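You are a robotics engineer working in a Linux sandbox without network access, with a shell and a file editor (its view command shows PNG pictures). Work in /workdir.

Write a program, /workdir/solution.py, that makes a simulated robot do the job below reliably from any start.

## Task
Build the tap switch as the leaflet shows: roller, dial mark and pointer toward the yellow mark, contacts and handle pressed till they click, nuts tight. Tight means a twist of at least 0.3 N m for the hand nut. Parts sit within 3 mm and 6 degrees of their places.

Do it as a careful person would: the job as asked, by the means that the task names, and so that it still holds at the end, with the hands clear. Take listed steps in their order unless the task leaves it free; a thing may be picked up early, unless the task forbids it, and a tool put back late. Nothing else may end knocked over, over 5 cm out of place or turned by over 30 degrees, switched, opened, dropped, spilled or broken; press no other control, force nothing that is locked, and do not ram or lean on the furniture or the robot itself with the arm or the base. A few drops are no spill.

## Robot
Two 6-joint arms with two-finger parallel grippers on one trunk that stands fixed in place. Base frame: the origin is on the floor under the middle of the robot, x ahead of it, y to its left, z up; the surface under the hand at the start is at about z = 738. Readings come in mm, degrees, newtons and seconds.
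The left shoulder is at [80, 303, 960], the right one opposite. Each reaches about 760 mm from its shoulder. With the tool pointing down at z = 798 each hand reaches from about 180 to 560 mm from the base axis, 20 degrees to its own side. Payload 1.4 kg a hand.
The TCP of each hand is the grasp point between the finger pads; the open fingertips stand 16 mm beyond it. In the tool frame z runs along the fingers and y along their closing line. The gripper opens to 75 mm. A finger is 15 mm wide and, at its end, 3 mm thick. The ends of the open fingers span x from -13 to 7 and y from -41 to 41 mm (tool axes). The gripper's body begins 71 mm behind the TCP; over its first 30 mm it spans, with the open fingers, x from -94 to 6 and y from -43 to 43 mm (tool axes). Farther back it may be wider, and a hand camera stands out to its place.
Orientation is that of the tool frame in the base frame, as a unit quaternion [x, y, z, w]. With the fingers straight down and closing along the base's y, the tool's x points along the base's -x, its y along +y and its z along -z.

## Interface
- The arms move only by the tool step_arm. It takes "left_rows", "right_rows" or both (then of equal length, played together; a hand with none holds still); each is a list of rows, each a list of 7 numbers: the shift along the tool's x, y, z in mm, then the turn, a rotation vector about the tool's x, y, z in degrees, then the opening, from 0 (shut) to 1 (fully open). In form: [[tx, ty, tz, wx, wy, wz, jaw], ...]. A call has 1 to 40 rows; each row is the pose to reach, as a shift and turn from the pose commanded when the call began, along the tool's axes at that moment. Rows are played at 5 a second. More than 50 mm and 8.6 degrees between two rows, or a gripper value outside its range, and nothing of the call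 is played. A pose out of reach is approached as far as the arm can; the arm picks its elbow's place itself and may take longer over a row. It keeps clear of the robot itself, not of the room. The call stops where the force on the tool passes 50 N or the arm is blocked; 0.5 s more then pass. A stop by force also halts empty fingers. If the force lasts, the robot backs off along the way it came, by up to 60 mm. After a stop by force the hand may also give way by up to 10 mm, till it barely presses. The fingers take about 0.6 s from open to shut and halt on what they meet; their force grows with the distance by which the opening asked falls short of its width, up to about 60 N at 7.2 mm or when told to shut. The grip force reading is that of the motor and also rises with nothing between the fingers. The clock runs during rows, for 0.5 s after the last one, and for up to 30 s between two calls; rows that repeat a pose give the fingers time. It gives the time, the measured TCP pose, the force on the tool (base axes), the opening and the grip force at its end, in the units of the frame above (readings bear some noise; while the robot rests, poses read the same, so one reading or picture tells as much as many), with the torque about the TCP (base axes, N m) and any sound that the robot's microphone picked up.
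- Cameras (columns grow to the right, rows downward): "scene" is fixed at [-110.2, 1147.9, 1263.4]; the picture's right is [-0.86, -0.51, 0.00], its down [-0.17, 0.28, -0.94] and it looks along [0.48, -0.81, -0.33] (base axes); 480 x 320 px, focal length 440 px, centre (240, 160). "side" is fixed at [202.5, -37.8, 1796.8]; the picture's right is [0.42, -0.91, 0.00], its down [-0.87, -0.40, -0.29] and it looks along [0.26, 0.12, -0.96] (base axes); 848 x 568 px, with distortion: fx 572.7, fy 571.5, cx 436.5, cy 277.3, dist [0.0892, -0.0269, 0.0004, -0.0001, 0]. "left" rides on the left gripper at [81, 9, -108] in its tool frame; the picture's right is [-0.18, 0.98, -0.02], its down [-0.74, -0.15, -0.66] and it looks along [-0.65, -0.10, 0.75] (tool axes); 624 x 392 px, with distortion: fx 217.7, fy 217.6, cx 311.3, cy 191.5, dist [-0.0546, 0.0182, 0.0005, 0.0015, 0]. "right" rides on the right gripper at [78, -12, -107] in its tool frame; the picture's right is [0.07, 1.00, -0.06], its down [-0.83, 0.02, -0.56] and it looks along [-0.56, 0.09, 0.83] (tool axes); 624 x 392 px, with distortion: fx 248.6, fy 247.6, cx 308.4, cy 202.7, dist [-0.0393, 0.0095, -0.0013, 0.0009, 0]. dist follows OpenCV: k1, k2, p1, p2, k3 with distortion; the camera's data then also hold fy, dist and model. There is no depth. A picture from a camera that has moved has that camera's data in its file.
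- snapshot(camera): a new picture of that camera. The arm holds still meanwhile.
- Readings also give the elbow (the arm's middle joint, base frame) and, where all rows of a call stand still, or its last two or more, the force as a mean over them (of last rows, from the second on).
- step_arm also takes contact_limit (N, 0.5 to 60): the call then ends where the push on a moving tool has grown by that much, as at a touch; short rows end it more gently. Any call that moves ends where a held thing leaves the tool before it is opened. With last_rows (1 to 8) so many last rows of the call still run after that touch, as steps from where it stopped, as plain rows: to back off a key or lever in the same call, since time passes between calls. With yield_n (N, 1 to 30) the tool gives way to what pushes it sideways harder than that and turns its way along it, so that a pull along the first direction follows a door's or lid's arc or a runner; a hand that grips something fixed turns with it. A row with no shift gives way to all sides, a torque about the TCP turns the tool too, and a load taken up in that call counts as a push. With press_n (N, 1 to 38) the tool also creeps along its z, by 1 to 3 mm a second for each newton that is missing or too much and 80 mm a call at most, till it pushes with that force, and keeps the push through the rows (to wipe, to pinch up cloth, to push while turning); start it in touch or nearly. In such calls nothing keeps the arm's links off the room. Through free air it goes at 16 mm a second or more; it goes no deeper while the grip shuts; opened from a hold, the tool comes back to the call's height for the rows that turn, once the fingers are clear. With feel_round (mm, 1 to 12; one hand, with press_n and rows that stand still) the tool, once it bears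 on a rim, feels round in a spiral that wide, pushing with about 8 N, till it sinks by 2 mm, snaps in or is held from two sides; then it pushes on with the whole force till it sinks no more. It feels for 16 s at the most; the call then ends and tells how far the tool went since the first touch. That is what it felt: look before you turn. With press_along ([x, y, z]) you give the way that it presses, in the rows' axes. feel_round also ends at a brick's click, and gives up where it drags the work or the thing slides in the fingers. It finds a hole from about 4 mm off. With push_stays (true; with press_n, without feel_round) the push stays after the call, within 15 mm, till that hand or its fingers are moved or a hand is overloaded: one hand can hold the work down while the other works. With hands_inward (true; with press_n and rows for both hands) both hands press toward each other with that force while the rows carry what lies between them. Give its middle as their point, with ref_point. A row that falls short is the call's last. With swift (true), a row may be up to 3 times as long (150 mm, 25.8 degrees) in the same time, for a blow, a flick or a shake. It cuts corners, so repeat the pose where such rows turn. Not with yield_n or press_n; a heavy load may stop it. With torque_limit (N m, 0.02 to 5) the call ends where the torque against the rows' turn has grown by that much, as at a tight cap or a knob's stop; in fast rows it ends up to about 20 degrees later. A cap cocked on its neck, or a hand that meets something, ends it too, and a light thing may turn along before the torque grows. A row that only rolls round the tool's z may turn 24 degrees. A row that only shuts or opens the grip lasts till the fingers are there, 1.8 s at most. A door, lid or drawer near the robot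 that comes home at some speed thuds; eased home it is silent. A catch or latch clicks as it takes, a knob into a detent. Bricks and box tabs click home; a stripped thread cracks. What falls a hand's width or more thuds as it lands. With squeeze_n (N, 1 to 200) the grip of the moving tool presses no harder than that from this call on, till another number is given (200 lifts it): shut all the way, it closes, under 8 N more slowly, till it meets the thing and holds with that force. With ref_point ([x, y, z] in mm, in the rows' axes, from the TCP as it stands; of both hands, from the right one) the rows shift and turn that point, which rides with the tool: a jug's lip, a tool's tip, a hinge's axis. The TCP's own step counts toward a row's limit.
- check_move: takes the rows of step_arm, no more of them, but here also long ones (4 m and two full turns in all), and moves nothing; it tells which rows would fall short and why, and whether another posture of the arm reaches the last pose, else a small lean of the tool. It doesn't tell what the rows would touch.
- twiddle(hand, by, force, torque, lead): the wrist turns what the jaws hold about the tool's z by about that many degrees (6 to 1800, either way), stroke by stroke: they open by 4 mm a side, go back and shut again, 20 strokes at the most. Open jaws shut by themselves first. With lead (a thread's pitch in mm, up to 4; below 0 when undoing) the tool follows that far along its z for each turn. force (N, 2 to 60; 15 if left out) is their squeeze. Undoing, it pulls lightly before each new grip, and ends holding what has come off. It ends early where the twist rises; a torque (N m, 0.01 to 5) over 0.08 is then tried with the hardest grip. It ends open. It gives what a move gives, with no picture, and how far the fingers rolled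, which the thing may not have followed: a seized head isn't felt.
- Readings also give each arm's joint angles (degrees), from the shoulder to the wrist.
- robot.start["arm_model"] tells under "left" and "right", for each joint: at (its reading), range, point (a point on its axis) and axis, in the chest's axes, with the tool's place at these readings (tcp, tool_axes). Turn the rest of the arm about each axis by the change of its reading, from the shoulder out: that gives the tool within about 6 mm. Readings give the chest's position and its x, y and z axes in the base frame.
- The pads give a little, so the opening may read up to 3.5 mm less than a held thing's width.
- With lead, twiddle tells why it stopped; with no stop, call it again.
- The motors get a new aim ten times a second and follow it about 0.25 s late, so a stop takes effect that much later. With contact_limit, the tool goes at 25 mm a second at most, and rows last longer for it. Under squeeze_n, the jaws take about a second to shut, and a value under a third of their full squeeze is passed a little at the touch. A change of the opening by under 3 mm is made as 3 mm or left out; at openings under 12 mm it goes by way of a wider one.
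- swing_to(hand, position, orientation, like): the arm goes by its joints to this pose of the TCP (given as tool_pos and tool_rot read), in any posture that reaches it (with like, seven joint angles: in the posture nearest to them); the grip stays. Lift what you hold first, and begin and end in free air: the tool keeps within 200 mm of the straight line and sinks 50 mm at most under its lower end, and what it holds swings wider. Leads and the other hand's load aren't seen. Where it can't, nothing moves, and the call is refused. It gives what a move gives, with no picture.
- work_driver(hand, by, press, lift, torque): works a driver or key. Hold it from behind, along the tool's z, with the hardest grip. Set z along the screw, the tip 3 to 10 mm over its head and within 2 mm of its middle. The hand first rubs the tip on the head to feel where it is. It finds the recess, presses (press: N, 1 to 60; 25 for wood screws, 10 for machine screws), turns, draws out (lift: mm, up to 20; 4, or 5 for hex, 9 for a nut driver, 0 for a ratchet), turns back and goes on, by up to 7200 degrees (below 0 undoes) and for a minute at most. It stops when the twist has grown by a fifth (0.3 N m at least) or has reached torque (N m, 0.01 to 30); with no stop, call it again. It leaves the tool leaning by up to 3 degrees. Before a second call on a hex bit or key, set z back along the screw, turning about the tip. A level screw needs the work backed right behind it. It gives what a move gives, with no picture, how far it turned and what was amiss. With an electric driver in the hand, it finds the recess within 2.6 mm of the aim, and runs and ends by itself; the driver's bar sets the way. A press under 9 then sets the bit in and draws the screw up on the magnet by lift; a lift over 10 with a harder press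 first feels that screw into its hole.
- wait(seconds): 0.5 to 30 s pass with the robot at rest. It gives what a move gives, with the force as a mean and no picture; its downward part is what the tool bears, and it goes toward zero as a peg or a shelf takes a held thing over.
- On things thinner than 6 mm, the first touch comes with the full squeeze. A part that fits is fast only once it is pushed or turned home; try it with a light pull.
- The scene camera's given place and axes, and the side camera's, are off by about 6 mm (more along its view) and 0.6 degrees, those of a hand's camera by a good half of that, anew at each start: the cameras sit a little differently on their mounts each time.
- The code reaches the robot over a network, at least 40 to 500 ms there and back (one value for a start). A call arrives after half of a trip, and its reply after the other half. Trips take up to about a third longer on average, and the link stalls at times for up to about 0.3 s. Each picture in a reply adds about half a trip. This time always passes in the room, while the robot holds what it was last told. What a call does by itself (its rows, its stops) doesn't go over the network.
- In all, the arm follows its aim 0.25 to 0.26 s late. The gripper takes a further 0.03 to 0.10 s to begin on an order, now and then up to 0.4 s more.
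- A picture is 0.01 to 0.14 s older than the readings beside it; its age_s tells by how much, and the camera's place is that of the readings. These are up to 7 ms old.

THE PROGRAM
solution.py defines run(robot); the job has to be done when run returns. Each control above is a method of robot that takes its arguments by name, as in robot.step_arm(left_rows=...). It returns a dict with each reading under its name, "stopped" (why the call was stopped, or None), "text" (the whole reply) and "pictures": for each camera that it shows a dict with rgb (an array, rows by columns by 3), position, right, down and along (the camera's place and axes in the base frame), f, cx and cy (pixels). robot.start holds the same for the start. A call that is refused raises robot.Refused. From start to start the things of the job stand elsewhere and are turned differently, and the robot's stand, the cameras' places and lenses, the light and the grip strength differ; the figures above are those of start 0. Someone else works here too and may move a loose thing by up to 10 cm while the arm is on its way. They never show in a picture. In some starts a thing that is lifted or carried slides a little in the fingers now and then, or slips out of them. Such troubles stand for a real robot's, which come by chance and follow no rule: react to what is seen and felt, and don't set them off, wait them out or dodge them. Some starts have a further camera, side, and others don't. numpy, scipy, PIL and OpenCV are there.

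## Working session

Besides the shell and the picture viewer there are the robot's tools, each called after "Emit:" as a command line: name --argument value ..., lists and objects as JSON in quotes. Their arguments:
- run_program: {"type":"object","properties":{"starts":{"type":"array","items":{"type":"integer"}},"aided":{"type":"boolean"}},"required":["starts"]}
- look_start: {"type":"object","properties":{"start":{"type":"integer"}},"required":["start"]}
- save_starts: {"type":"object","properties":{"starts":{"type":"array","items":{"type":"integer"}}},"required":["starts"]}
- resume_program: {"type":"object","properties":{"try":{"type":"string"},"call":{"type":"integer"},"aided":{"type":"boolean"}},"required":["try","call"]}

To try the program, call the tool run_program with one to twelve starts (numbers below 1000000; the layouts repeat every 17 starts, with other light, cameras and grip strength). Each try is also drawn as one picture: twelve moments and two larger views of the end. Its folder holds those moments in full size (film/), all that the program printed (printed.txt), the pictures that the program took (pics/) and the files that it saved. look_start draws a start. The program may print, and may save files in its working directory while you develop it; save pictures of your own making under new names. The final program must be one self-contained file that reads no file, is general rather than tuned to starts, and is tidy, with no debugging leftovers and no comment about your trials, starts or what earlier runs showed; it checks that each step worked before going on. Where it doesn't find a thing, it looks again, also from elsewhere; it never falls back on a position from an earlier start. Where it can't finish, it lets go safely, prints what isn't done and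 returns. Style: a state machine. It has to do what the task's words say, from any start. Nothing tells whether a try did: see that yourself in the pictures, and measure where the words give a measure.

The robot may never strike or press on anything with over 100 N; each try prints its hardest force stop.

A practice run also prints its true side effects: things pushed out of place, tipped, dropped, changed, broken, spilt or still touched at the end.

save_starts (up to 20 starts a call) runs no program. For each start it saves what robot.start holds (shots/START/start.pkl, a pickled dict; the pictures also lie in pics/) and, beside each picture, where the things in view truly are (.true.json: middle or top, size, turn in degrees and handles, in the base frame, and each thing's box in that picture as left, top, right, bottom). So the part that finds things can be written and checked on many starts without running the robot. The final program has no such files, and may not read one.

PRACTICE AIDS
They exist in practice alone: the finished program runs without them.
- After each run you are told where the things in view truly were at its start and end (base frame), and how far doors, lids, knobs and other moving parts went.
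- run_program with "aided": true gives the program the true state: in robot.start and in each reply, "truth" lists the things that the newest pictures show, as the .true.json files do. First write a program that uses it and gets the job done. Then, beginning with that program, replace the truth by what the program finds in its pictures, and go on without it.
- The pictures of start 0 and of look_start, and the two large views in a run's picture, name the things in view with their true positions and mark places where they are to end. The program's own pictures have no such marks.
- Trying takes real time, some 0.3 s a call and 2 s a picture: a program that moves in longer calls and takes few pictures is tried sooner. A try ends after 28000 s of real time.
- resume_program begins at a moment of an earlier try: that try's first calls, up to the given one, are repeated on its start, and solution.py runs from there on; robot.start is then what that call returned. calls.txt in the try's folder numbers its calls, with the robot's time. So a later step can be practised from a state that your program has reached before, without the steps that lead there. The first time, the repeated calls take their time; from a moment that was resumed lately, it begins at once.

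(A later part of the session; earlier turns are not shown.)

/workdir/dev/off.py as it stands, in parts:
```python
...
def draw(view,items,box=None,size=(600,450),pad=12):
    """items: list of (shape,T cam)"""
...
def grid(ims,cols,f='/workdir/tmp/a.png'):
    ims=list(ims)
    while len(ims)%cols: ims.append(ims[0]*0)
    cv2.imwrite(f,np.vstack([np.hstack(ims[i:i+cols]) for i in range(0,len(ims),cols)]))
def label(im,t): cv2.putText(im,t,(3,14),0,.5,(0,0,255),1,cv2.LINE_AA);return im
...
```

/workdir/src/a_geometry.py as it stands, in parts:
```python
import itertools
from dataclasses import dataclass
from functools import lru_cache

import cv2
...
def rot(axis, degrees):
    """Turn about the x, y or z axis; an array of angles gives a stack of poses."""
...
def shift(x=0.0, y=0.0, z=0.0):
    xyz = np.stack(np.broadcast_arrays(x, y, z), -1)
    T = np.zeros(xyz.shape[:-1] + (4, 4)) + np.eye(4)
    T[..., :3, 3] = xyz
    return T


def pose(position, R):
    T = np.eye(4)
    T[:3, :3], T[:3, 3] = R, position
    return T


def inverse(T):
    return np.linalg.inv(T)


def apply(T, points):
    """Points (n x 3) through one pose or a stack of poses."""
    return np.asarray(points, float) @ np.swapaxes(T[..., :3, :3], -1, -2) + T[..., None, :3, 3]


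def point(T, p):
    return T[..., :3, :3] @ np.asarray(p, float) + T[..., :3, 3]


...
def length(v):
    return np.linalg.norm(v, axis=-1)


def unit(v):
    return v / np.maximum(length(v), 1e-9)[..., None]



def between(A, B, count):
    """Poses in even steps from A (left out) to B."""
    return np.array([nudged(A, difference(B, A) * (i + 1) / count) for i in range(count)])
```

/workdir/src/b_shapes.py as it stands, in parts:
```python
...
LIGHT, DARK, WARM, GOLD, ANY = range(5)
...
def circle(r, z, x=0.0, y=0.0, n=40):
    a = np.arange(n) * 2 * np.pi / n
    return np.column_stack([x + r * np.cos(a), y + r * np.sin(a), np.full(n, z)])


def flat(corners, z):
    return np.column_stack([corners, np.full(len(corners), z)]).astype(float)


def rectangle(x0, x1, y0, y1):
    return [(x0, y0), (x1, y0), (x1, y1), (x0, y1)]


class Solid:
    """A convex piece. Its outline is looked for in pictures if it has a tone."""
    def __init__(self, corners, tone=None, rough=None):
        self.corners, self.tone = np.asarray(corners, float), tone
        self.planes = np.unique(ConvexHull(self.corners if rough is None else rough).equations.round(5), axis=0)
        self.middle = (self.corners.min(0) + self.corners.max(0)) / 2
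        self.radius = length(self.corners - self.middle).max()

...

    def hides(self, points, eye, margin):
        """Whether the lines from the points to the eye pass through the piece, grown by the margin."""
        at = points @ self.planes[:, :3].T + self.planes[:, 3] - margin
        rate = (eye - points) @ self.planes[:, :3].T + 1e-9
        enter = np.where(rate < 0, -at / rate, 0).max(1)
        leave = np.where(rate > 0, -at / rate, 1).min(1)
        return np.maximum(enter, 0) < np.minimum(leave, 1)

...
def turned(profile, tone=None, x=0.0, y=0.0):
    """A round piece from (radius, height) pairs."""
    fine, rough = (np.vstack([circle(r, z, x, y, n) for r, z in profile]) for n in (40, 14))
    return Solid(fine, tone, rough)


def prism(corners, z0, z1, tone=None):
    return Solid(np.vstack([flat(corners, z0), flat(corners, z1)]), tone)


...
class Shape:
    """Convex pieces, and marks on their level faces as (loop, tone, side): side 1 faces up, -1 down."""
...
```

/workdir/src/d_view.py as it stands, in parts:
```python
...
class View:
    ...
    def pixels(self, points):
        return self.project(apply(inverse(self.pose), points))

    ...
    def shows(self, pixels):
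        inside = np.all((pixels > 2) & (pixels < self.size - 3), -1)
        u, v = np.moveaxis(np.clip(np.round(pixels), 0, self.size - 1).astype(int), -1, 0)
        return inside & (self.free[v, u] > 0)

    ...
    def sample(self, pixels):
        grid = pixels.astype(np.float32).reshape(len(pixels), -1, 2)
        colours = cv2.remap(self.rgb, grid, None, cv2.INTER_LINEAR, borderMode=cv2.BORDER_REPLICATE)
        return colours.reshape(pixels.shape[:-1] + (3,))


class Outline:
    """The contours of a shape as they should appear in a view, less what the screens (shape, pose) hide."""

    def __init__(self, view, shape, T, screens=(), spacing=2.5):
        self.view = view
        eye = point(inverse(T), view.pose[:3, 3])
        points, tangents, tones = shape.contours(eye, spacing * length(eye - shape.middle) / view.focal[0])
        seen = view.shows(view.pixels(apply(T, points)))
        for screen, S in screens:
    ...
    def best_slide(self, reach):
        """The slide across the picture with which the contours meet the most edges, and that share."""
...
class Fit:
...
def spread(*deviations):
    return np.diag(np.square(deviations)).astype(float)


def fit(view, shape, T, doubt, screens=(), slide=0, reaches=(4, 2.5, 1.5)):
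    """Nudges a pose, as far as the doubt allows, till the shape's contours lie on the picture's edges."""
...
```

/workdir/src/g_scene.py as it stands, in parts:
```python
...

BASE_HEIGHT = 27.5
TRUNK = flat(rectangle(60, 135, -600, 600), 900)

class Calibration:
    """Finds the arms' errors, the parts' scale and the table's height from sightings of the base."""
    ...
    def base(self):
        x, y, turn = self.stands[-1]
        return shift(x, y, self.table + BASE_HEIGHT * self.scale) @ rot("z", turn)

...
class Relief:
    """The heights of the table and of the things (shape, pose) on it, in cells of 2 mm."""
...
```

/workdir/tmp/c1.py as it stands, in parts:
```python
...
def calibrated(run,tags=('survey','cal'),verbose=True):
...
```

View /workdir/tmp/a.png

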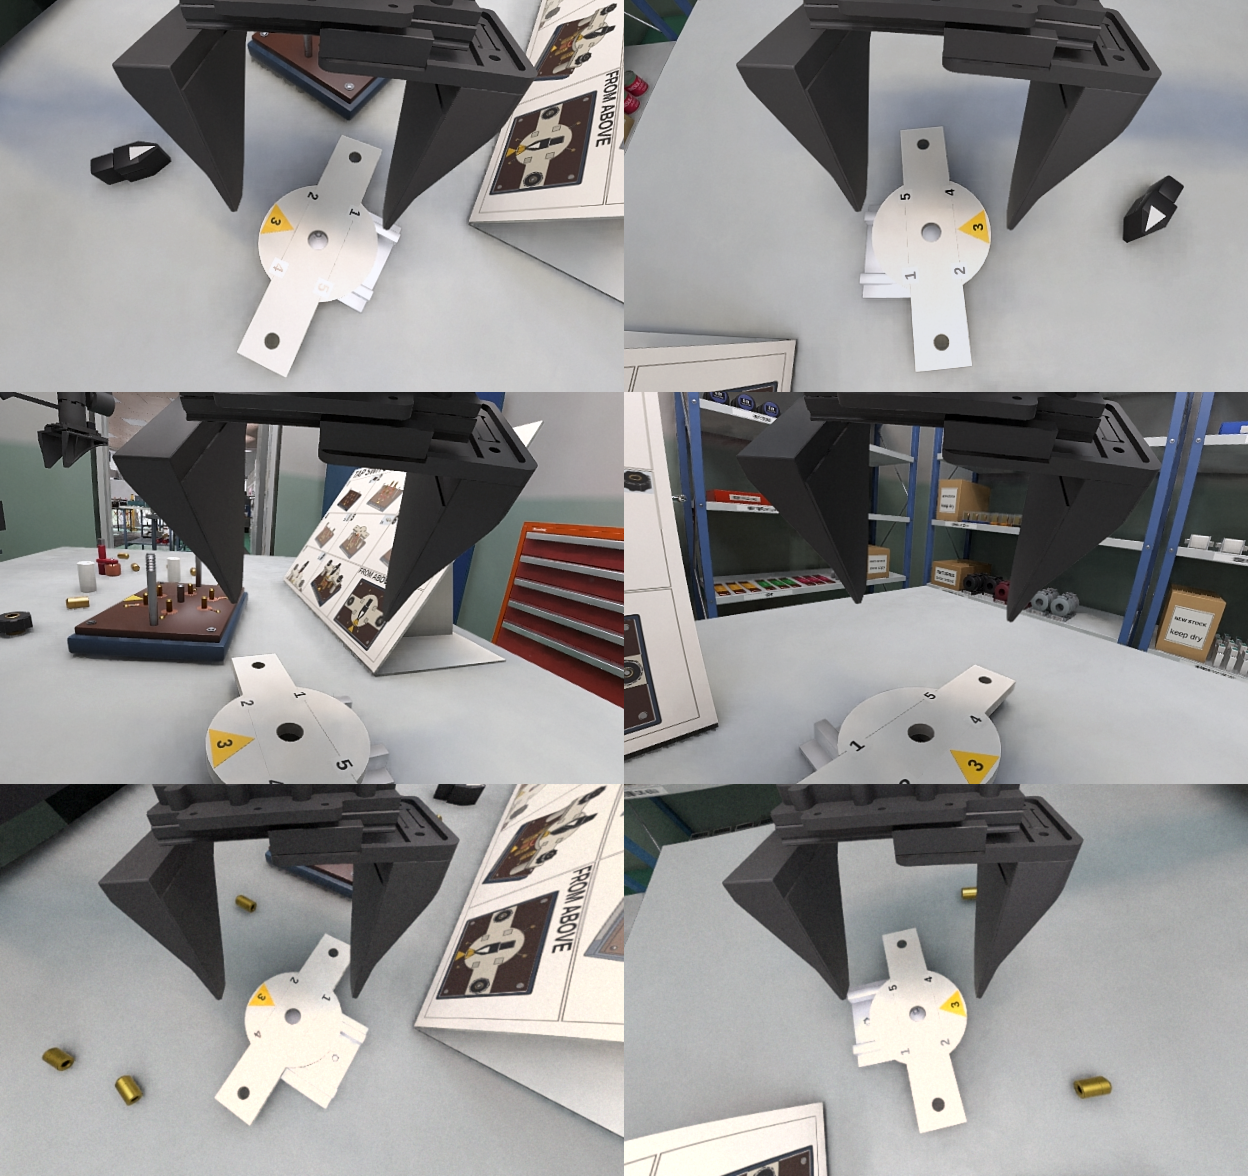

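```bash
cd /workdir
python3 - <<'E'
import re
p='/workdir/src/b_shapes.py';s=open(p).read()
s=s.replace('''        self.corners, self.tone = np.asarray(corners, float), tone
        self.planes = np.unique(ConvexHull(self.corners if rough is None else rough).equations.round(5), axis=0)
''','''        self.corners, self.tone = np.asarray(corners, float), tone
        self.rough = self.corners if rough is None else rough
        self.planes = np.unique(ConvexHull(self.rough).equations.round(5), axis=0)
''')
s=s.replace('''    def hides(self, points, eye, margin):
        return np.any(''','''    def scaled(self, scale):
        return Shape([Solid(scale * s.corners, s.tone, scale * s.rough) for s in self.solids],
                     [(scale * loop, tone, side) for loop, tone, side in self.marks])

    def skin(self, step):
        return np.vstack([s.skin(step) for s in self.solids])

    def hides(self, points, eye, margin):
        if not np.any(length(np.cross(unit(points - eye), self.middle - eye)) < self.radius + margin):
            return np.zeros(len(points), bool)
        return np.any(''')
open(p,'w').write(s)
p='/workdir/src/a_geometry.py';s=open(p).read()
s=s.replace("\n\n\n\ndef between","\n\n\ndef between").replace("from dataclasses import dataclass\n","from dataclasses import dataclass\nfrom enum import Enum, auto\n")
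open(p,'w').write(s)
E
cat > src/f_parts.py <<'E'


# ---------------------------------------------------------------- the parts
# A part's frame has its origin at the foot of its bore, z up and its mark toward -y. That of the base lies on its
# top face. Sizes are nominal; the catalogue scales them.

BASE_HEIGHT, STAND_HEIGHT = 27.5, 14.0
PINS, STUDS = circle(36, 0, n=6), circle(74, 0, n=2)
X, Y, Z = np.eye(3)
UPRIGHT, LYING, UPSIDE_DOWN = rot("x", [0, 90, 180])


def base_shape():
    solids = [prism(rectangle(-90, 90, -62.5, 62.5), -7.5, 0, WARM), prism(rectangle(-95, 95, -67.5, 67.5), -27.5, -7.5),
              turned([(3.5, 0), (3.5, 18.8), (2.9, 19.8)])]
    solids += [turned([(4, 0), (4, 63.5), (3.6, 64.5)], ANY, x) for x in STUDS[:, 0]]
    solids += [turned([(2.5, 0), (2.5, 12.1), (1.7, 13.1)], None, x, y) for x, y, _ in PINS]
    loops = [flat([(-12.6, -60.4), (12.6, -60.4), (0, -41.6)], 0.2), circle(2.9, 19.8)]
    loops += [circle(4.05, 1.35, x, y) for x, y in rectangle(-80, 80, -53, 53)]
    for x, y, _ in PINS:
        loops += [circle(8.2, 0.3, x, y), circle(1.7, 13.1, x, y), circle(1.4, 0.7, 1.55 * x, 1.55 * y)]
    return Shape(solids, [(loop, LIGHT, 1) for loop in loops])


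def contact_shape():
    return Shape([turned([(6.2, 0), (6.8, 0.7), (6.8, 21.5), (5.1, 23.7)], GOLD)], [(circle(2.8, -0.1), DARK, -1)])


def rotor_shape():
    return Shape([turned([(8.2, 0), (8.2, 24.2)], WARM), prism(rectangle(-7.5, 7.5, -27.4, 7.6), 24.2, 29.3, WARM),
                  turned([(12.8, 0.3), (12.8, 21.5)], WARM, 0, -21.4), turned([(6.05, 29.3), (6.05, 55.5)], WARM),
                  prism(rectangle(-4.05, 4.05, -4.05, 4.05), 55.5, 66.5, ANY)])


def spacer_shape():
    return Shape([turned([(10.9, 0), (10.9, 43.3)], ANY)],
                 [(circle(10.9, 43.4), LIGHT, 1), (circle(4.5, 43.4), DARK, 1), (circle(4.5, -0.1), DARK, -1)])


def plate_shape():
    half = np.vstack([flat([(39, -17.9), (90, -17.9), (90, 17.9), (39, 17.9)], 8.05), circle(43, 8.05, n=120)[9:52]])
    marks = [(np.vstack([half, half * [-1, -1, 1]]), LIGHT, 1), (flat([(-13, -40.4), (13, -40.4), (0, -19)], 8), GOLD, 1)]
    marks += [(circle(r, 8, x), DARK, 1) for r, x in ((4.9, -74), (7.2, 0), (4.9, 74))]
    return Shape([turned([(43, 0), (43, 8)]), prism(rectangle(-90, 90, -17.9, 17.9), 0, 8)], marks)


def nut_shape():
    return Shape([turned([(13, 0), (14.3, 1), (14.3, 16.3), (13, 17.6)], DARK)],
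                 [(circle(6, 17.7), LIGHT, 1), (circle(4, 17.7), DARK, 1)])


def handle_shape():
    outlines = rectangle(-7.4, 7.4, 11, 31.9), rectangle(-11, 11, -11, 11), [(-11, -11), (11, -11), (1.9, -28.4), (-1.9, -28.4)]
    return Shape([prism(outline, 0, 24.2, DARK) for outline in outlines],
                 [(flat([(0, -27.2), (6.8, -3.9), (-6.8, -3.9)], 24.4), LIGHT, 1)])


class Kind:
    """A kind of part.

    patch: tone, place and radius of the spot of colour that it is noticed by
    rests: the ways that it can lie, the right way up first
    pinches: place, closing line, width and drawback of each way to hold it
    seats: its places on the base; entry: how far above its seat it meets its pin
    """

    def __init__(self, scale, name, shape, patch, rests, pinches, seats=(), entry=0, is_round=False):
        self.name, self.shape, self.entry, self.is_round = name, shape.scaled(scale), scale * entry, is_round
        self.tone, self.patch, self.patch_radius = patch[0], scale * np.array(patch[1]), scale * patch[2]
        self.rests = [shift(z=-apply(R, self.shape.corners)[:, 2].min()) @ R for R in rests]
        self.seats = [shift(*scale * np.array(seat)) for seat in seats]
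        self.skin = self.shape.skin(10)
        grasps = [(pose(scale * np.array(place), np.column_stack([np.cross(line, -Z), line, -Z]))
                   @ rot("z", flip) @ rot("y", pitch) @ shift(*-PINCH), scale * width, drawback)
                  for place, line, width, drawback in pinches for flip in (0, 180) for pitch in range(0, 360, 15)]
        self.grasps, self.widths, self.drawbacks = (np.array(column) for column in zip(*grasps))

    def twins(self, T):
        """The poses that can't be told from T."""
        return T @ rot("z", np.arange(0, 360, 15) if self.is_round and abs(T[2, 2]) > 0.9 else [0])


class Catalogue:
    def __init__(self, scale):
        lines = circle(1, 0, n=12)[:6]
        self.base = Kind(scale, "base", base_shape(), (ANY, (0, 0, 0), 75), [UPRIGHT],
                         [(stud + 48 * Z, line, 8, 0) for stud in STUDS for line in lines])
        self.contact = Kind(scale, "contact", contact_shape(), (WARM, (0, 0, 12), 7), [UPRIGHT, LYING, UPSIDE_DOWN],
                            [((0, 0, 16), X, 14, 0), ((0, 0, 8), X, 14, 0.6)], PINS, 13.1, is_round=True)
        self.rotor = Kind(scale, "rotor", rotor_shape(), (WARM, (0, -16, 14), 14),
                          [UPRIGHT, rot("y", 90) @ rot("z", -10), rot("y", -90) @ rot("z", 10)],
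                          [((0, 0, 44), line, 12, 0) for line in lines], [(0, 0, 0)], 24)
        self.spacer = Kind(scale, "spacer", spacer_shape(), (DARK, (0, 0, 43), 4.5), [UPRIGHT, LYING],
                           [((0, 0, 30), X, 22, 0), ((0, 0, 14), X, 22, 0.6)], STUDS, 64.5, is_round=True)
        self.plate = Kind(scale, "dial plate", plate_shape(), (WARM, (0, -33, 8), 8), [UPRIGHT],
                          [((x, 0, 4), Y, 36, 0) for x in (-54, 54)], [(0, 0, 44)], 23)
        self.nut = Kind(scale, "hand nut", nut_shape(), (DARK, (0, 0, 10), 14), [UPRIGHT, LYING],
                        [((0, 0, 9), X, 28, 0)], STUDS + 52 * Z, 12.5, is_round=True)
        self.handle = Kind(scale, "handle", handle_shape(), (DARK, (0, 2, 12), 14), [UPRIGHT, *rot("y", [90, -90])],
                           [((0, 0, 12), X, 22, 0), ((0, 1.7, 12), Y, 60, 0.6)], [(0, 0, 56)], 11)
        self.order = [self.contact, self.rotor, self.spacer, self.plate, self.nut, self.handle]
E
python3 - <<'E'
exec(open('/workdir/dev/off.py').read())
t=time.time();K=Catalogue(1.0);print(time.time()-t)
for k in [K.base]+K.order: print(k.name,len(k.grasps),len(k.skin),[r[2,3].round(1) for r in k.rests])
for R in K.rotor.rests: print([apply(R,s.corners)[:,2].min().round(1) for s in K.rotor.shape.solids])
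E
```

```text
0.15063738822937012
base 576 1265 [np.float64(27.5)]
contact 96 15 [np.float64(0.0), np.float64(6.8), np.float64(23.7)]
rotor 288 104 [np.float64(0.0), np.float64(9.1), np.float64(9.1)]
spacer 96 42 [np.float64(0.0), np.float64(10.9)]
dial plate 96 328 [np.float64(0.0)]
hand nut 48 26 [np.float64(0.0), np.float64(14.3)]
handle 96 73 [np.float64(0.0), np.float64(11.0), np.float64(11.0)]
[np.float64(0.0), np.float64(24.2), np.float64(0.3), np.float64(29.3), np.float64(55.5)]
[np.float64(0.9), np.float64(0.4), np.float64(0.0), np.float64(3.0), np.float64(4.4)]
[np.float64(0.9), np.float64(0.4), np.float64(0.0), np.float64(3.0), np.float64(4.4)]
```

```bash
cd /workdir && python3 - <<'E'
p='/workdir/src/d_view.py';s=open(p).read()
s=s.replace('''        return colours.reshape(pixels.shape[:-1] + (3,))
''','''        return colours.reshape(pixels.shape[:-1] + (3,))

    def tinted(self, pixels, tone):
        """How clearly (0 to 1) the pixels are warm, or dark, or either."""
        colours = self.sample(pixels)
        warm = np.clip(5 * (colours[..., 0] - colours[..., 2]) / (colours[..., 0] + 0.15) - 0.8, 0, 1)
        dark = np.clip(3 * (0.68 - colours.max(-1)), 0, 1)
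        return {WARM: warm, DARK: dark * (1 - warm), ANY: np.maximum(warm, dark)}[tone]
''')
open(p,'w').write(s)
p='/workdir/src/g_scene.py';s=open(p).read()
s=s.replace('''BASE_HEIGHT = 27.5
TRUNK = flat(rectangle(60, 135, -600, 600), 900)''','''TRUNK = flat(rectangle(60, 165, -600, 600), 925)''')
open(p,'w').write(s)
E
cat > tmp/d1.py <<'E'
exec(open('/workdir/tmp/c1.py').read().split("if __name__")[0])
ims=[]
for run in ['010_start18','010_start2','010_start8','010_start10','010_start15']:
    arms,V,TR,C=calibrated(run,('survey',));V=[v for v in V if v.tag=='survey']
    for tone,z in((WARM,7),(DARK,10),(DARK,43),(ANY,27)):
        t0=time.time()
        g=np.stack(np.meshgrid(np.arange(180,820,2.5),np.arange(-600,600,2.5),C.table+z*C.scale,indexing='ij'),-1)[:,:,0]
        s=n=0
        for v in V:
            px=v.pixels(g);w=v.shows(px)*np.clip(unit(v.pose[:3,3]-g)[...,2]-.4,0,1)
            s=s+w*v.tinted(px,tone);n=n+w
        m=s/(n+.2);im=cv2.cvtColor((m[::-1,::-1]*255).astype(np.uint8),8);ims.append(cv2.resize(im,None,fx=.85,fy=.85,interpolation=cv2.INTER_AREA))
    print(time.time()-t0)
grid(ims,4)
E
python3 tmp/d1.py
```

```text
010_start18 12 10 scale 0.971 0.969 table -6.1 [1.93 0.19 0.55] t 0.8
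0.234572172164917
010_start2 12 10 scale 1.036 1.012 table -6.2 [-4.64 -6.4   0.41] t 1.0
0.2251904010772705
010_start8 12 10 scale 0.930 0.933 table -1.3 [-0.82  0.32  0.01] t 0.8
0.2172243595123291
010_start10 12 9 scale 1.069 1.075 table -2.5 [ 1.4  -9.03 -0.71] t 0.8
0.22257041931152344
010_start15 12 11 scale 0.973 0.968 table -5.9 [-4.94 -0.79  0.02] t 0.8
0.22551822662353516
```

View /workdir/tmp/a.png

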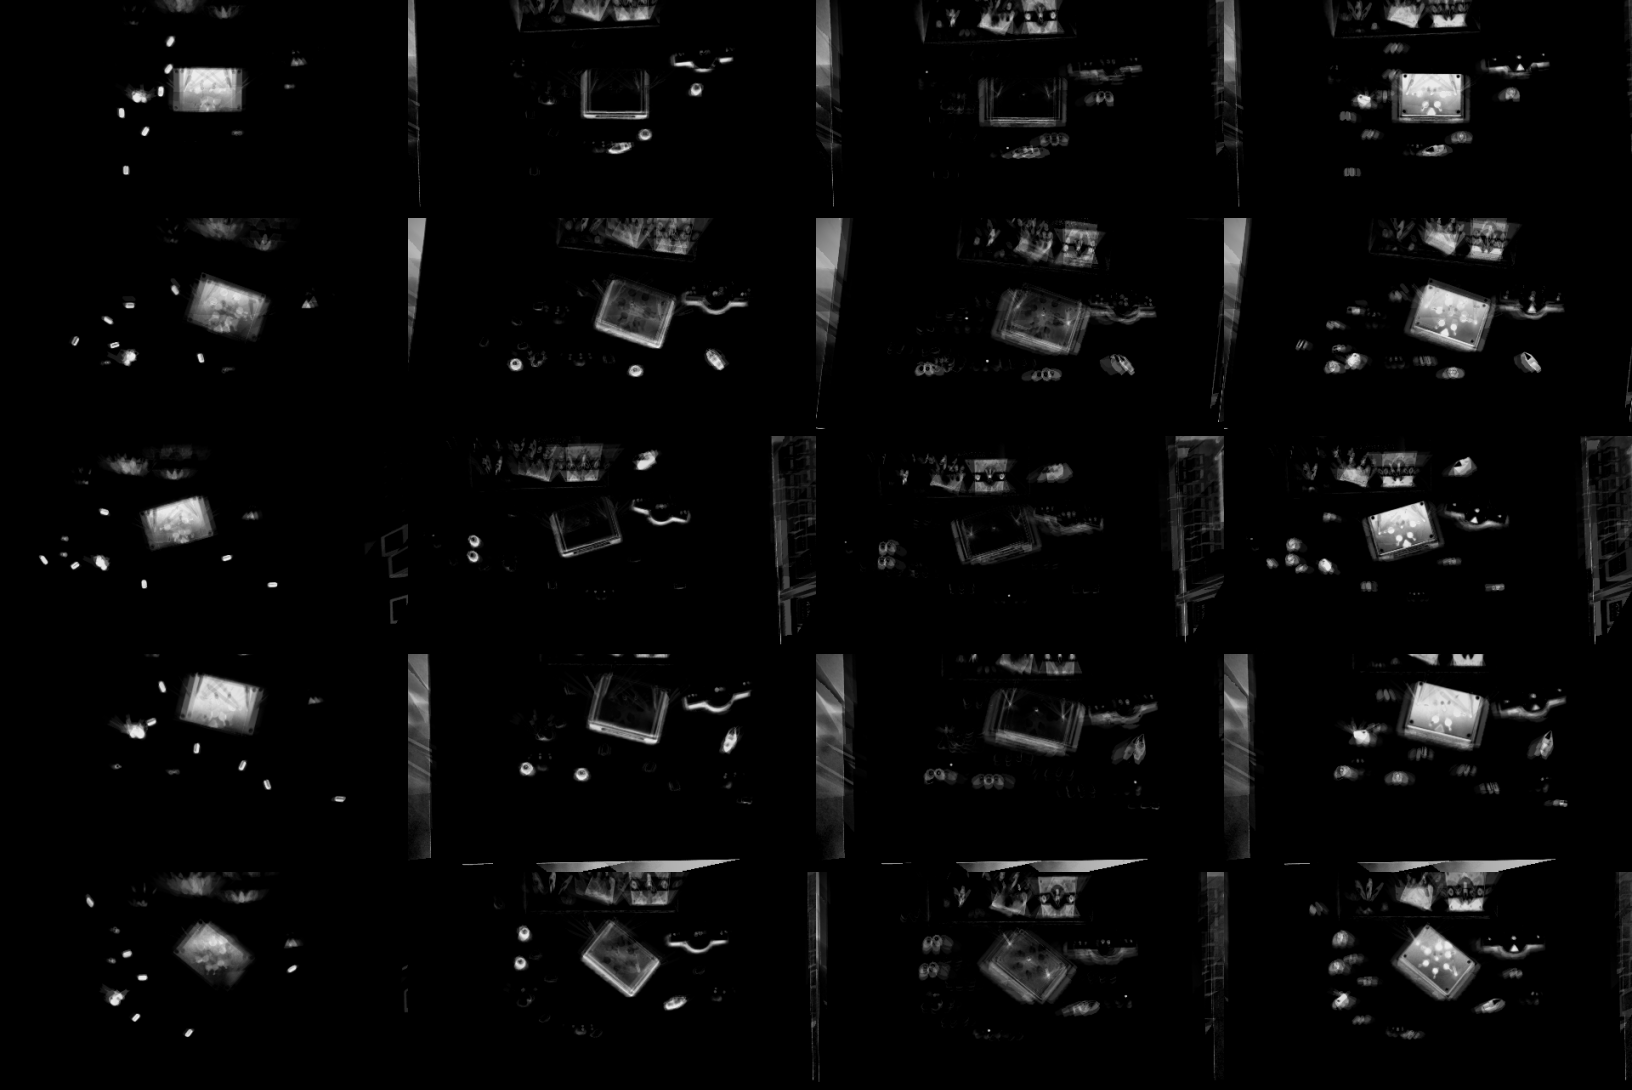

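```bash
cd /workdir && python3 - <<'E'
p='/workdir/src/d_view.py';s=open(p).read()
a=s.index("    def tinted");b=s.index("class Outline")
s=s[:a]+'''
# How clearly (0 to 1) colours stand out from the table in one way or another.

def warm(colours):
    return np.clip(5 * (colours[..., 0] - colours[..., 2]) / (colours[..., 0] + 0.15) - 0.8, 0, 1)


def dark(colours):
    return np.clip(3 * (0.68 - colours.max(-1)), 0, 1) * (1 - warm(colours))


def dim(colours):
    return np.clip(2 * (1.1 - colours.max(-1)), 0, 1)


def warm_or_dark(colours):
    return warm(colours) + dark(colours)


'''+s[b:]
open(p,'w').write(s)
p='/workdir/src/f_parts.py';s=open(p).read()
s=s.replace("(ANY, (0, 0, 0), 75)","(warm_or_dark, (0, 0, 0), 78)").replace("(WARM, (0","(warm, (0").replace("(DARK, (0, 0, 43)","(dim, (0, 0, 43)").replace("(DARK, (0","(dark, (0").replace("self.tone, self.patch","self.colour, self.patch").replace("patch: tone,","patch: colour,")
open(p,'w').write(s)
E
cat > src/h_bench.py <<'E'


@dataclass(eq=False)
class Part:
    kind: Kind
    pose: np.ndarray
    seat: np.ndarray = None  # its pose on the base, once it is fitted


def patches(views, colour, z, radius, area):
    """The places (x, y) on a level where the views agree on a patch of colour, the clearest first."""
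    cell = max(2.2, radius / 12)
    xs, ys = (np.arange(low - 2 * radius, high + 2 * radius, cell) for low, high in area)
    grid = np.stack(np.broadcast_arrays(xs[:, None], ys, z), -1)
    votes, total = 0.0, 0.05
    for view in views:
        pixels = view.pixels(grid)
        weight = view.shows(pixels) * np.clip(unit(view.pose[:3, 3] - grid)[..., 2] - 0.4, 0, 1)
        votes, total = votes + weight * colour(view.sample(pixels)), total + weight
    votes, n = np.float32(votes / total), int(2 * radius / cell)
    r = cell * np.hypot(*np.mgrid[-n:n + 1, -n:n + 1]) / radius
    inside, around = r <= 1, (r > 1.3) & (r <= 2)
    contrast = cv2.filter2D(votes, -1, inside / inside.sum() - around / around.sum())
    peaks = (contrast >= cv2.dilate(contrast, np.uint8(r <= 1.5))) & (contrast > 0.1)
    peaks[:n] = peaks[-n:] = peaks[:, :n] = peaks[:, -n:] = False
    return grid[peaks][np.argsort(-contrast[peaks]), :2]


class Bench:
    """What is known of the things on the table."""
    AREA = np.array([(190, 800), (-580, 580)])
    SURE = 0.55  # share of its contours that a thing has to show

    def __init__(self, arms):
        self.calibration, self.kinds = Calibration(arms), Catalogue(1.0)
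        self.base, self.parts, self.fixtures = None, [], []

    @property
    def table(self):
        return self.calibration.table

    def things(self, without=()):
        known = [part for part in [self.base, *self.parts] if part and part not in without]
        return [(part.kind.shape, part.pose if part.seat is None else self.base.pose @ part.seat) for part in known]

    def relief(self, without=(), extra=()):
        return Relief(self.table, [*self.things(without), *self.fixtures, *extra])

    def missing(self, kind):
        return len(kind.seats) - sum(part.kind is kind for part in self.parts)

    def occupied(self, p):
        return any(shape.hides(point(inverse(T), [*p[:2], self.table])[None], point(inverse(T), [*p[:2], 1200]), 4)[0]
                   for shape, T in self.things())

    def locate(self, part, views, slack, turn=12):
        """Refines a resting part's pose, which may be so many mm and degrees off, and tells how well it shows."""
        T, shape, screens = part.pose, part.kind.shape, self.things([part])
        doubt, scores, shares = spread(slack, slack, slack / 3, 0.2, 0.2, turn), [0.0], [0.05]
        for view in views:
            slide = 2 * np.sqrt(doubt[0, 0] + doubt[1, 1]) * view.focal[0] / length(view.pose[:3, 3] - T[:3, 3])
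            found = fit(view, shape, T, doubt, screens, int(np.clip(slide, 3, 36)))
            scores.append(found.score), shares.append(found.share ** 2)
            if found.score > self.SURE:
                T, doubt = found.pose, 2 * found.doubt + spread(1.5, 1.5, 1, 0.05, 0.05, 1)
        if part.kind is self.kinds.contact and self.bore_shows(T, views, screens) < 0:
            T = T @ shift(z=2 * shape.middle[2]) @ UPSIDE_DOWN
        return Fit(T, doubt, np.average(scores, weights=shares), np.sqrt(max(shares)))

    def bore_shows(self, T, views, screens):
        """Above 0 if a contact's dark bore is at the end where the pose has it, below 0 if it is at the other."""
        evidence, half = 0.0, self.kinds.contact.shape.middle[2]
        for view in views:
            eye = view.pose[:3, 3]
            facing = unit(point(inverse(T), eye) - half * Z)[2]
            z = half * (1 + np.sign(facing))
            points = apply(T, np.vstack([circle(1, z, n=8), circle(4.6, z, n=8)]))
            hidden = any(s.hides(apply(inverse(S), points), point(inverse(S), eye), 0).any() for s, S in screens)
            if abs(facing) > 0.3 and view.shows(view.pixels(points)).all() and not hidden:
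                middle, rim = view.sample(view.pixels(points))[:, 0].reshape(2, -1).mean(1)
                evidence += np.clip(middle / rim - 0.75, -0.25, 0.25) * facing ** 3 / length(eye - points[0]) ** 2
        return evidence

    def recognise(self, kind, rest, place, views, slack):
        """The best match of a kind, resting in a given way, to a patch."""
        patch = point(rest, kind.patch)
        turns = [0] if len(kind.twins(rest)) > 1 else np.arange(0, 360, 10 if kind.shape.radius > 60 else 22.5)
        guesses = shift(*place, self.table) @ rot("z", turns) @ shift(*-patch[:2]) @ rest
        around = circle(kind.shape.radius, self.table + patch[2], *place, n=8)
        views = sorted(views, key=lambda view: length(view.pose[:3, 3] - around.mean(0))
                       / (0.01 + view.shows(view.pixels(around)).mean() ** 2))[:4]
        reach = int(slack * views[0].focal[0] / length(views[0].pose[:3, 3] - around.mean(0))) + 2
        outlines = [Outline(views[0], kind.shape, T, spacing=4) for T in guesses]
        matches = np.array([o.best_slide(reach)[1] if len(o.points) > 5 else 0 for o in outlines])
        return max((self.locate(Part(kind, T), views, slack) for T in guesses[np.argsort(-matches)[:3]]),
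                   key=lambda found: found.score)

    def discover(self, kind, views, area=AREA):
        """Adds the missing parts of a kind that the views show."""
        rests, slack = kind.rests, 4
        if kind is self.kinds.plate:
            rests, slack = [shift(z=STAND_HEIGHT), UPRIGHT], 8
        matches = []
        for rest in rests:
            places = patches(views, kind.colour, self.table + point(rest, kind.patch)[2], kind.patch_radius, area)
            free = itertools.islice((place for place in places if not self.occupied(place)), self.missing(kind) + 9)
            matches += [self.recognise(kind, rest, place, views, slack) for place in free]
        self.log = sorted(matches, key=lambda found: -found.score)
        for found in sorted(matches, key=lambda found: -found.score):
            if found.score > self.SURE and self.missing(kind) and not self.occupied(point(found.pose, kind.shape.middle)):
                self.parts.append(Part(kind, found.pose))
E
cat > tmp/d2.py <<'E'
exec(open('/workdir/tmp/c1.py').read().split("if __name__")[0])
NAME={'contact':'fixed contact','handle':'pointer handle','base':'tap switch base'}
for run in ['010_start18','010_start2','010_start8','010_start10','010_start15']:
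    arms,V,TR,C=calibrated(run,('survey',));V=[v for v in V if v.tag=='survey']
    B=Bench(arms);B.calibration=C;K=B.kinds=Catalogue(C.scale);B.base=Part(K.base,C.base)
    for k in (K.rotor,K.contact,K.plate,K.handle,K.nut,K.spacer):
        t0=time.time();B.discover(k,V);o=[]
        for f in B.log[:len(k.seats)+5]:
            c=point(f.pose,k.shape.middle);d=min(length(c[:2]-t['centre'][:2]) for t in TR if t['name']==NAME.get(k.name,k.name))
            o.append('%s%.2f(%.0f,%s)'%('*' if any(p.pose is f.pose for p in B.parts) else '',f.score,d,'ULD'[int(round(1-f.pose[2,2]))]))
        print(' ',k.name,'%.1fs'%(time.time()-t0),*o)
E
python3 tmp/d2.py
```

```text
010_start18 12 10 scale 0.971 0.969 table -6.1 [1.93 0.19 0.55] t 0.8
  rotor 4.7s *0.83(2,U) 0.36(21,L) 0.33(294,U) 0.29(14,L) 0.26(346,U) 0.25(360,L)
  contact 2.6s *0.96(2,L) 0.96(1,L) *0.95(3,L) *0.93(1,L) 0.93(1,L) *0.91(1,L) 0.91(2,L) *0.90(3,L) *0.89(2,L) 0.89(3,L) 0.88(3,L)
  dial plate 3.1s *0.97(2,U) 0.95(2,U) 0.34(364,U) 0.31(377,U) 0.31(345,U) 0.30(478,U)
  handle 4.5s 0.53(393,L) 0.51(15,L) 0.49(402,U) 0.48(401,L) 0.48(19,L) 0.47(399,L)
  hand nut 2.0s *0.92(2,U) *0.91(1,U) 0.88(1,L) 0.71(1,L) 0.57(71,L) 0.53(267,L) 0.46(301,L)
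  spacer 2.0s *0.90(2,U) *0.79(2,U) 0.65(146,L) 0.60(163,L) 0.59(250,L) 0.55(181,L) 0.55(254,L)
010_start2 12 10 scale 1.036 1.012 table -6.2 [-4.64 -6.4   0.41] t 0.9
  rotor 4.7s *0.81(8,U) 0.35(17,L) 0.32(17,L) 0.29(449,U) 0.24(476,L) 0.24(456,L)
  contact 2.6s *0.91(8,L) *0.90(7,L) *0.88(7,L) *0.87(5,L) *0.83(6,L) *0.65(7,L) 0.64(7,L) 0.52(69,U) 0.50(347,U) 0.49(347,U) 0.48(96,D)
  dial plate 3.8s *0.97(13,U) 0.91(12,U) 0.31(341,U) 0.30(268,U) 0.29(311,U) 0.29(418,U)
  handle 4.8s *0.97(15,U) 0.55(17,L) 0.50(353,L) 0.46(353,L) 0.44(350,U) 0.42(143,L)
  hand nut 2.0s *0.94(7,U) *0.94(12,U) 0.71(9,L) 0.65(12,L) 0.52(359,L) 0.47(370,L) 0.43(369,L)
  spacer 2.2s *0.77(5,U) *0.77(7,U) 0.59(407,L) 0.57(407,L) 0.56(365,L) 0.56(221,L) 0.56(402,L)
010_start8 12 10 scale 0.930 0.933 table -1.3 [-0.82  0.32  0.01] t 0.8
  rotor 4.5s *0.84(2,U) 0.37(283,U) 0.36(17,L) 0.33(274,L) 0.33(304,L) 0.32(340,L)
  contact 2.7s *0.92(3,L) *0.92(1,L) *0.92(2,L) 0.92(2,L) 0.92(1,L) *0.92(2,L) 0.90(3,L) *0.88(4,L) 0.87(4,L) *0.77(1,L) 0.76(2,L)
  dial plate 3.8s *0.98(2,U) 0.96(2,U) 0.35(363,U) 0.34(397,U) 0.32(391,U) 0.32(264,U)
  handle 4.6s *0.97(2,U) 0.97(2,U) 0.55(344,L) 0.53(5,L) 0.52(173,U) 0.52(9,L)
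  hand nut 2.0s *0.94(3,U) *0.93(3,U) 0.92(3,L) 0.84(2,L) 0.55(334,L) 0.53(387,L) 0.51(282,L)
  spacer 2.1s *0.86(2,U) *0.85(3,U) 0.60(250,L) 0.58(352,L) 0.57(352,L) 0.54(252,U) 0.53(365,U)
010_start10 12 9 scale 1.069 1.075 table -2.5 [ 1.4  -9.03 -0.71] t 0.8
  rotor 4.8s *0.78(9,U) 0.34(21,L) 0.23(21,L) 0.22(631,U) 0.22(157,U) 0.17(517,L)
  contact 2.3s *0.89(8,L) 0.89(8,L) *0.88(9,L) *0.88(10,L) *0.88(9,L) *0.84(11,L) 0.84(11,L) *0.82(7,L) 0.41(99,D) 0.38(13,U) 0.37(9,U)
  dial plate 3.0s *0.67(9,U) 0.64(9,U) 0.31(242,U) 0.27(308,U) 0.27(197,U) 0.26(448,U)
  handle 4.7s *0.95(12,U) 0.66(493,L) 0.64(492,L) 0.54(547,L) 0.53(548,L) 0.46(388,L)
  hand nut 2.1s *0.89(8,U) *0.88(8,U) 0.67(7,L) 0.49(287,L) 0.45(7,L) 0.36(269,L) 0.35(413,L)
  spacer 1.3s *0.67(9,U) *0.62(8,U) 0.61(241,L) 0.57(369,L) 0.55(357,L) 0.55(378,L) 0.51(254,L)
010_start15 12 11 scale 0.973 0.968 table -5.9 [-4.94 -0.79  0.02] t 0.9
  rotor 5.0s *0.73(7,U) 0.38(476,L) 0.34(447,L) 0.33(24,L) 0.31(461,U) 0.30(19,L)
  contact 3.1s *0.85(6,L) *0.84(6,L) 0.83(6,L) 0.80(7,L) *0.70(8,L) *0.68(5,L) *0.58(7,L) *0.56(5,L) 0.49(58,D) 0.48(60,U) 0.47(64,U)
  dial plate 4.5s *0.98(5,U) 0.97(5,U) 0.32(194,U) 0.31(213,U) 0.31(293,U) 0.30(277,U)
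  handle 5.2s *0.56(317,L) 0.55(313,L) 0.49(312,U) 0.46(297,L) 0.44(300,L) 0.42(295,U)
  hand nut 2.2s *0.87(6,U) *0.77(2,L) 0.76(2,U) 0.70(7,L) 0.52(420,L) 0.49(458,L) 0.47(457,U)
  spacer 1.9s *0.87(7,U) *0.85(8,U) 0.59(363,L) 0.52(312,L) 0.50(376,L) 0.48(403,L) 0.45(309,L)
```

```bash
cd /workdir && cat > tmp/d3.py <<'E'
exec(open('/workdir/tmp/c1.py').read().split("if __name__")[0])
ims=[]
for run,names in [('010_start15',['contact','nut']),('010_start10',['spacer','plate']),('010_start2',['contact'])]:
    arms,V,TR,C=calibrated(run,('survey',));V=[v for v in V if v.tag=='survey']
    B=Bench(arms);B.calibration=C;K=B.kinds=Catalogue(C.scale);B.base=Part(K.base,C.base)
    for n in names:
        k=getattr(K,n);B.discover(k,V)
        for p in [p for p in B.parts if p.kind is k][-(2 if run[-2:]=='15' and n=='contact' else 1):]:
            c=point(p.pose,k.shape.middle)
            vs=sorted(V,key=lambda v:length(v.pose[:3,3]-c)/(.01+v.shows(v.pixels(circle(k.shape.radius,c[2],*c[:2]))).mean()**2))[:4]
            for v in vs:
                f=fit(v,k.shape,p.pose,spread(3,3,2,.2,.2,8),B.things([p]),5)
                ims.append(label(draw(v,[(k.shape,f.pose)],size=(300,190),pad=10),'%.2f %.2f'%(f.score,f.share)))
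grid(ims,4)
E
python3 tmp/d3.py
```

```text
010_start15 12 11 scale 0.973 0.968 table -5.9 [-4.94 -0.79  0.02] t 0.8
010_start10 12 9 scale 1.069 1.075 table -2.5 [ 1.4  -9.03 -0.71] t 0.8
010_start2 12 10 scale 1.036 1.012 table -6.2 [-4.64 -6.4   0.41] t 1.0
```

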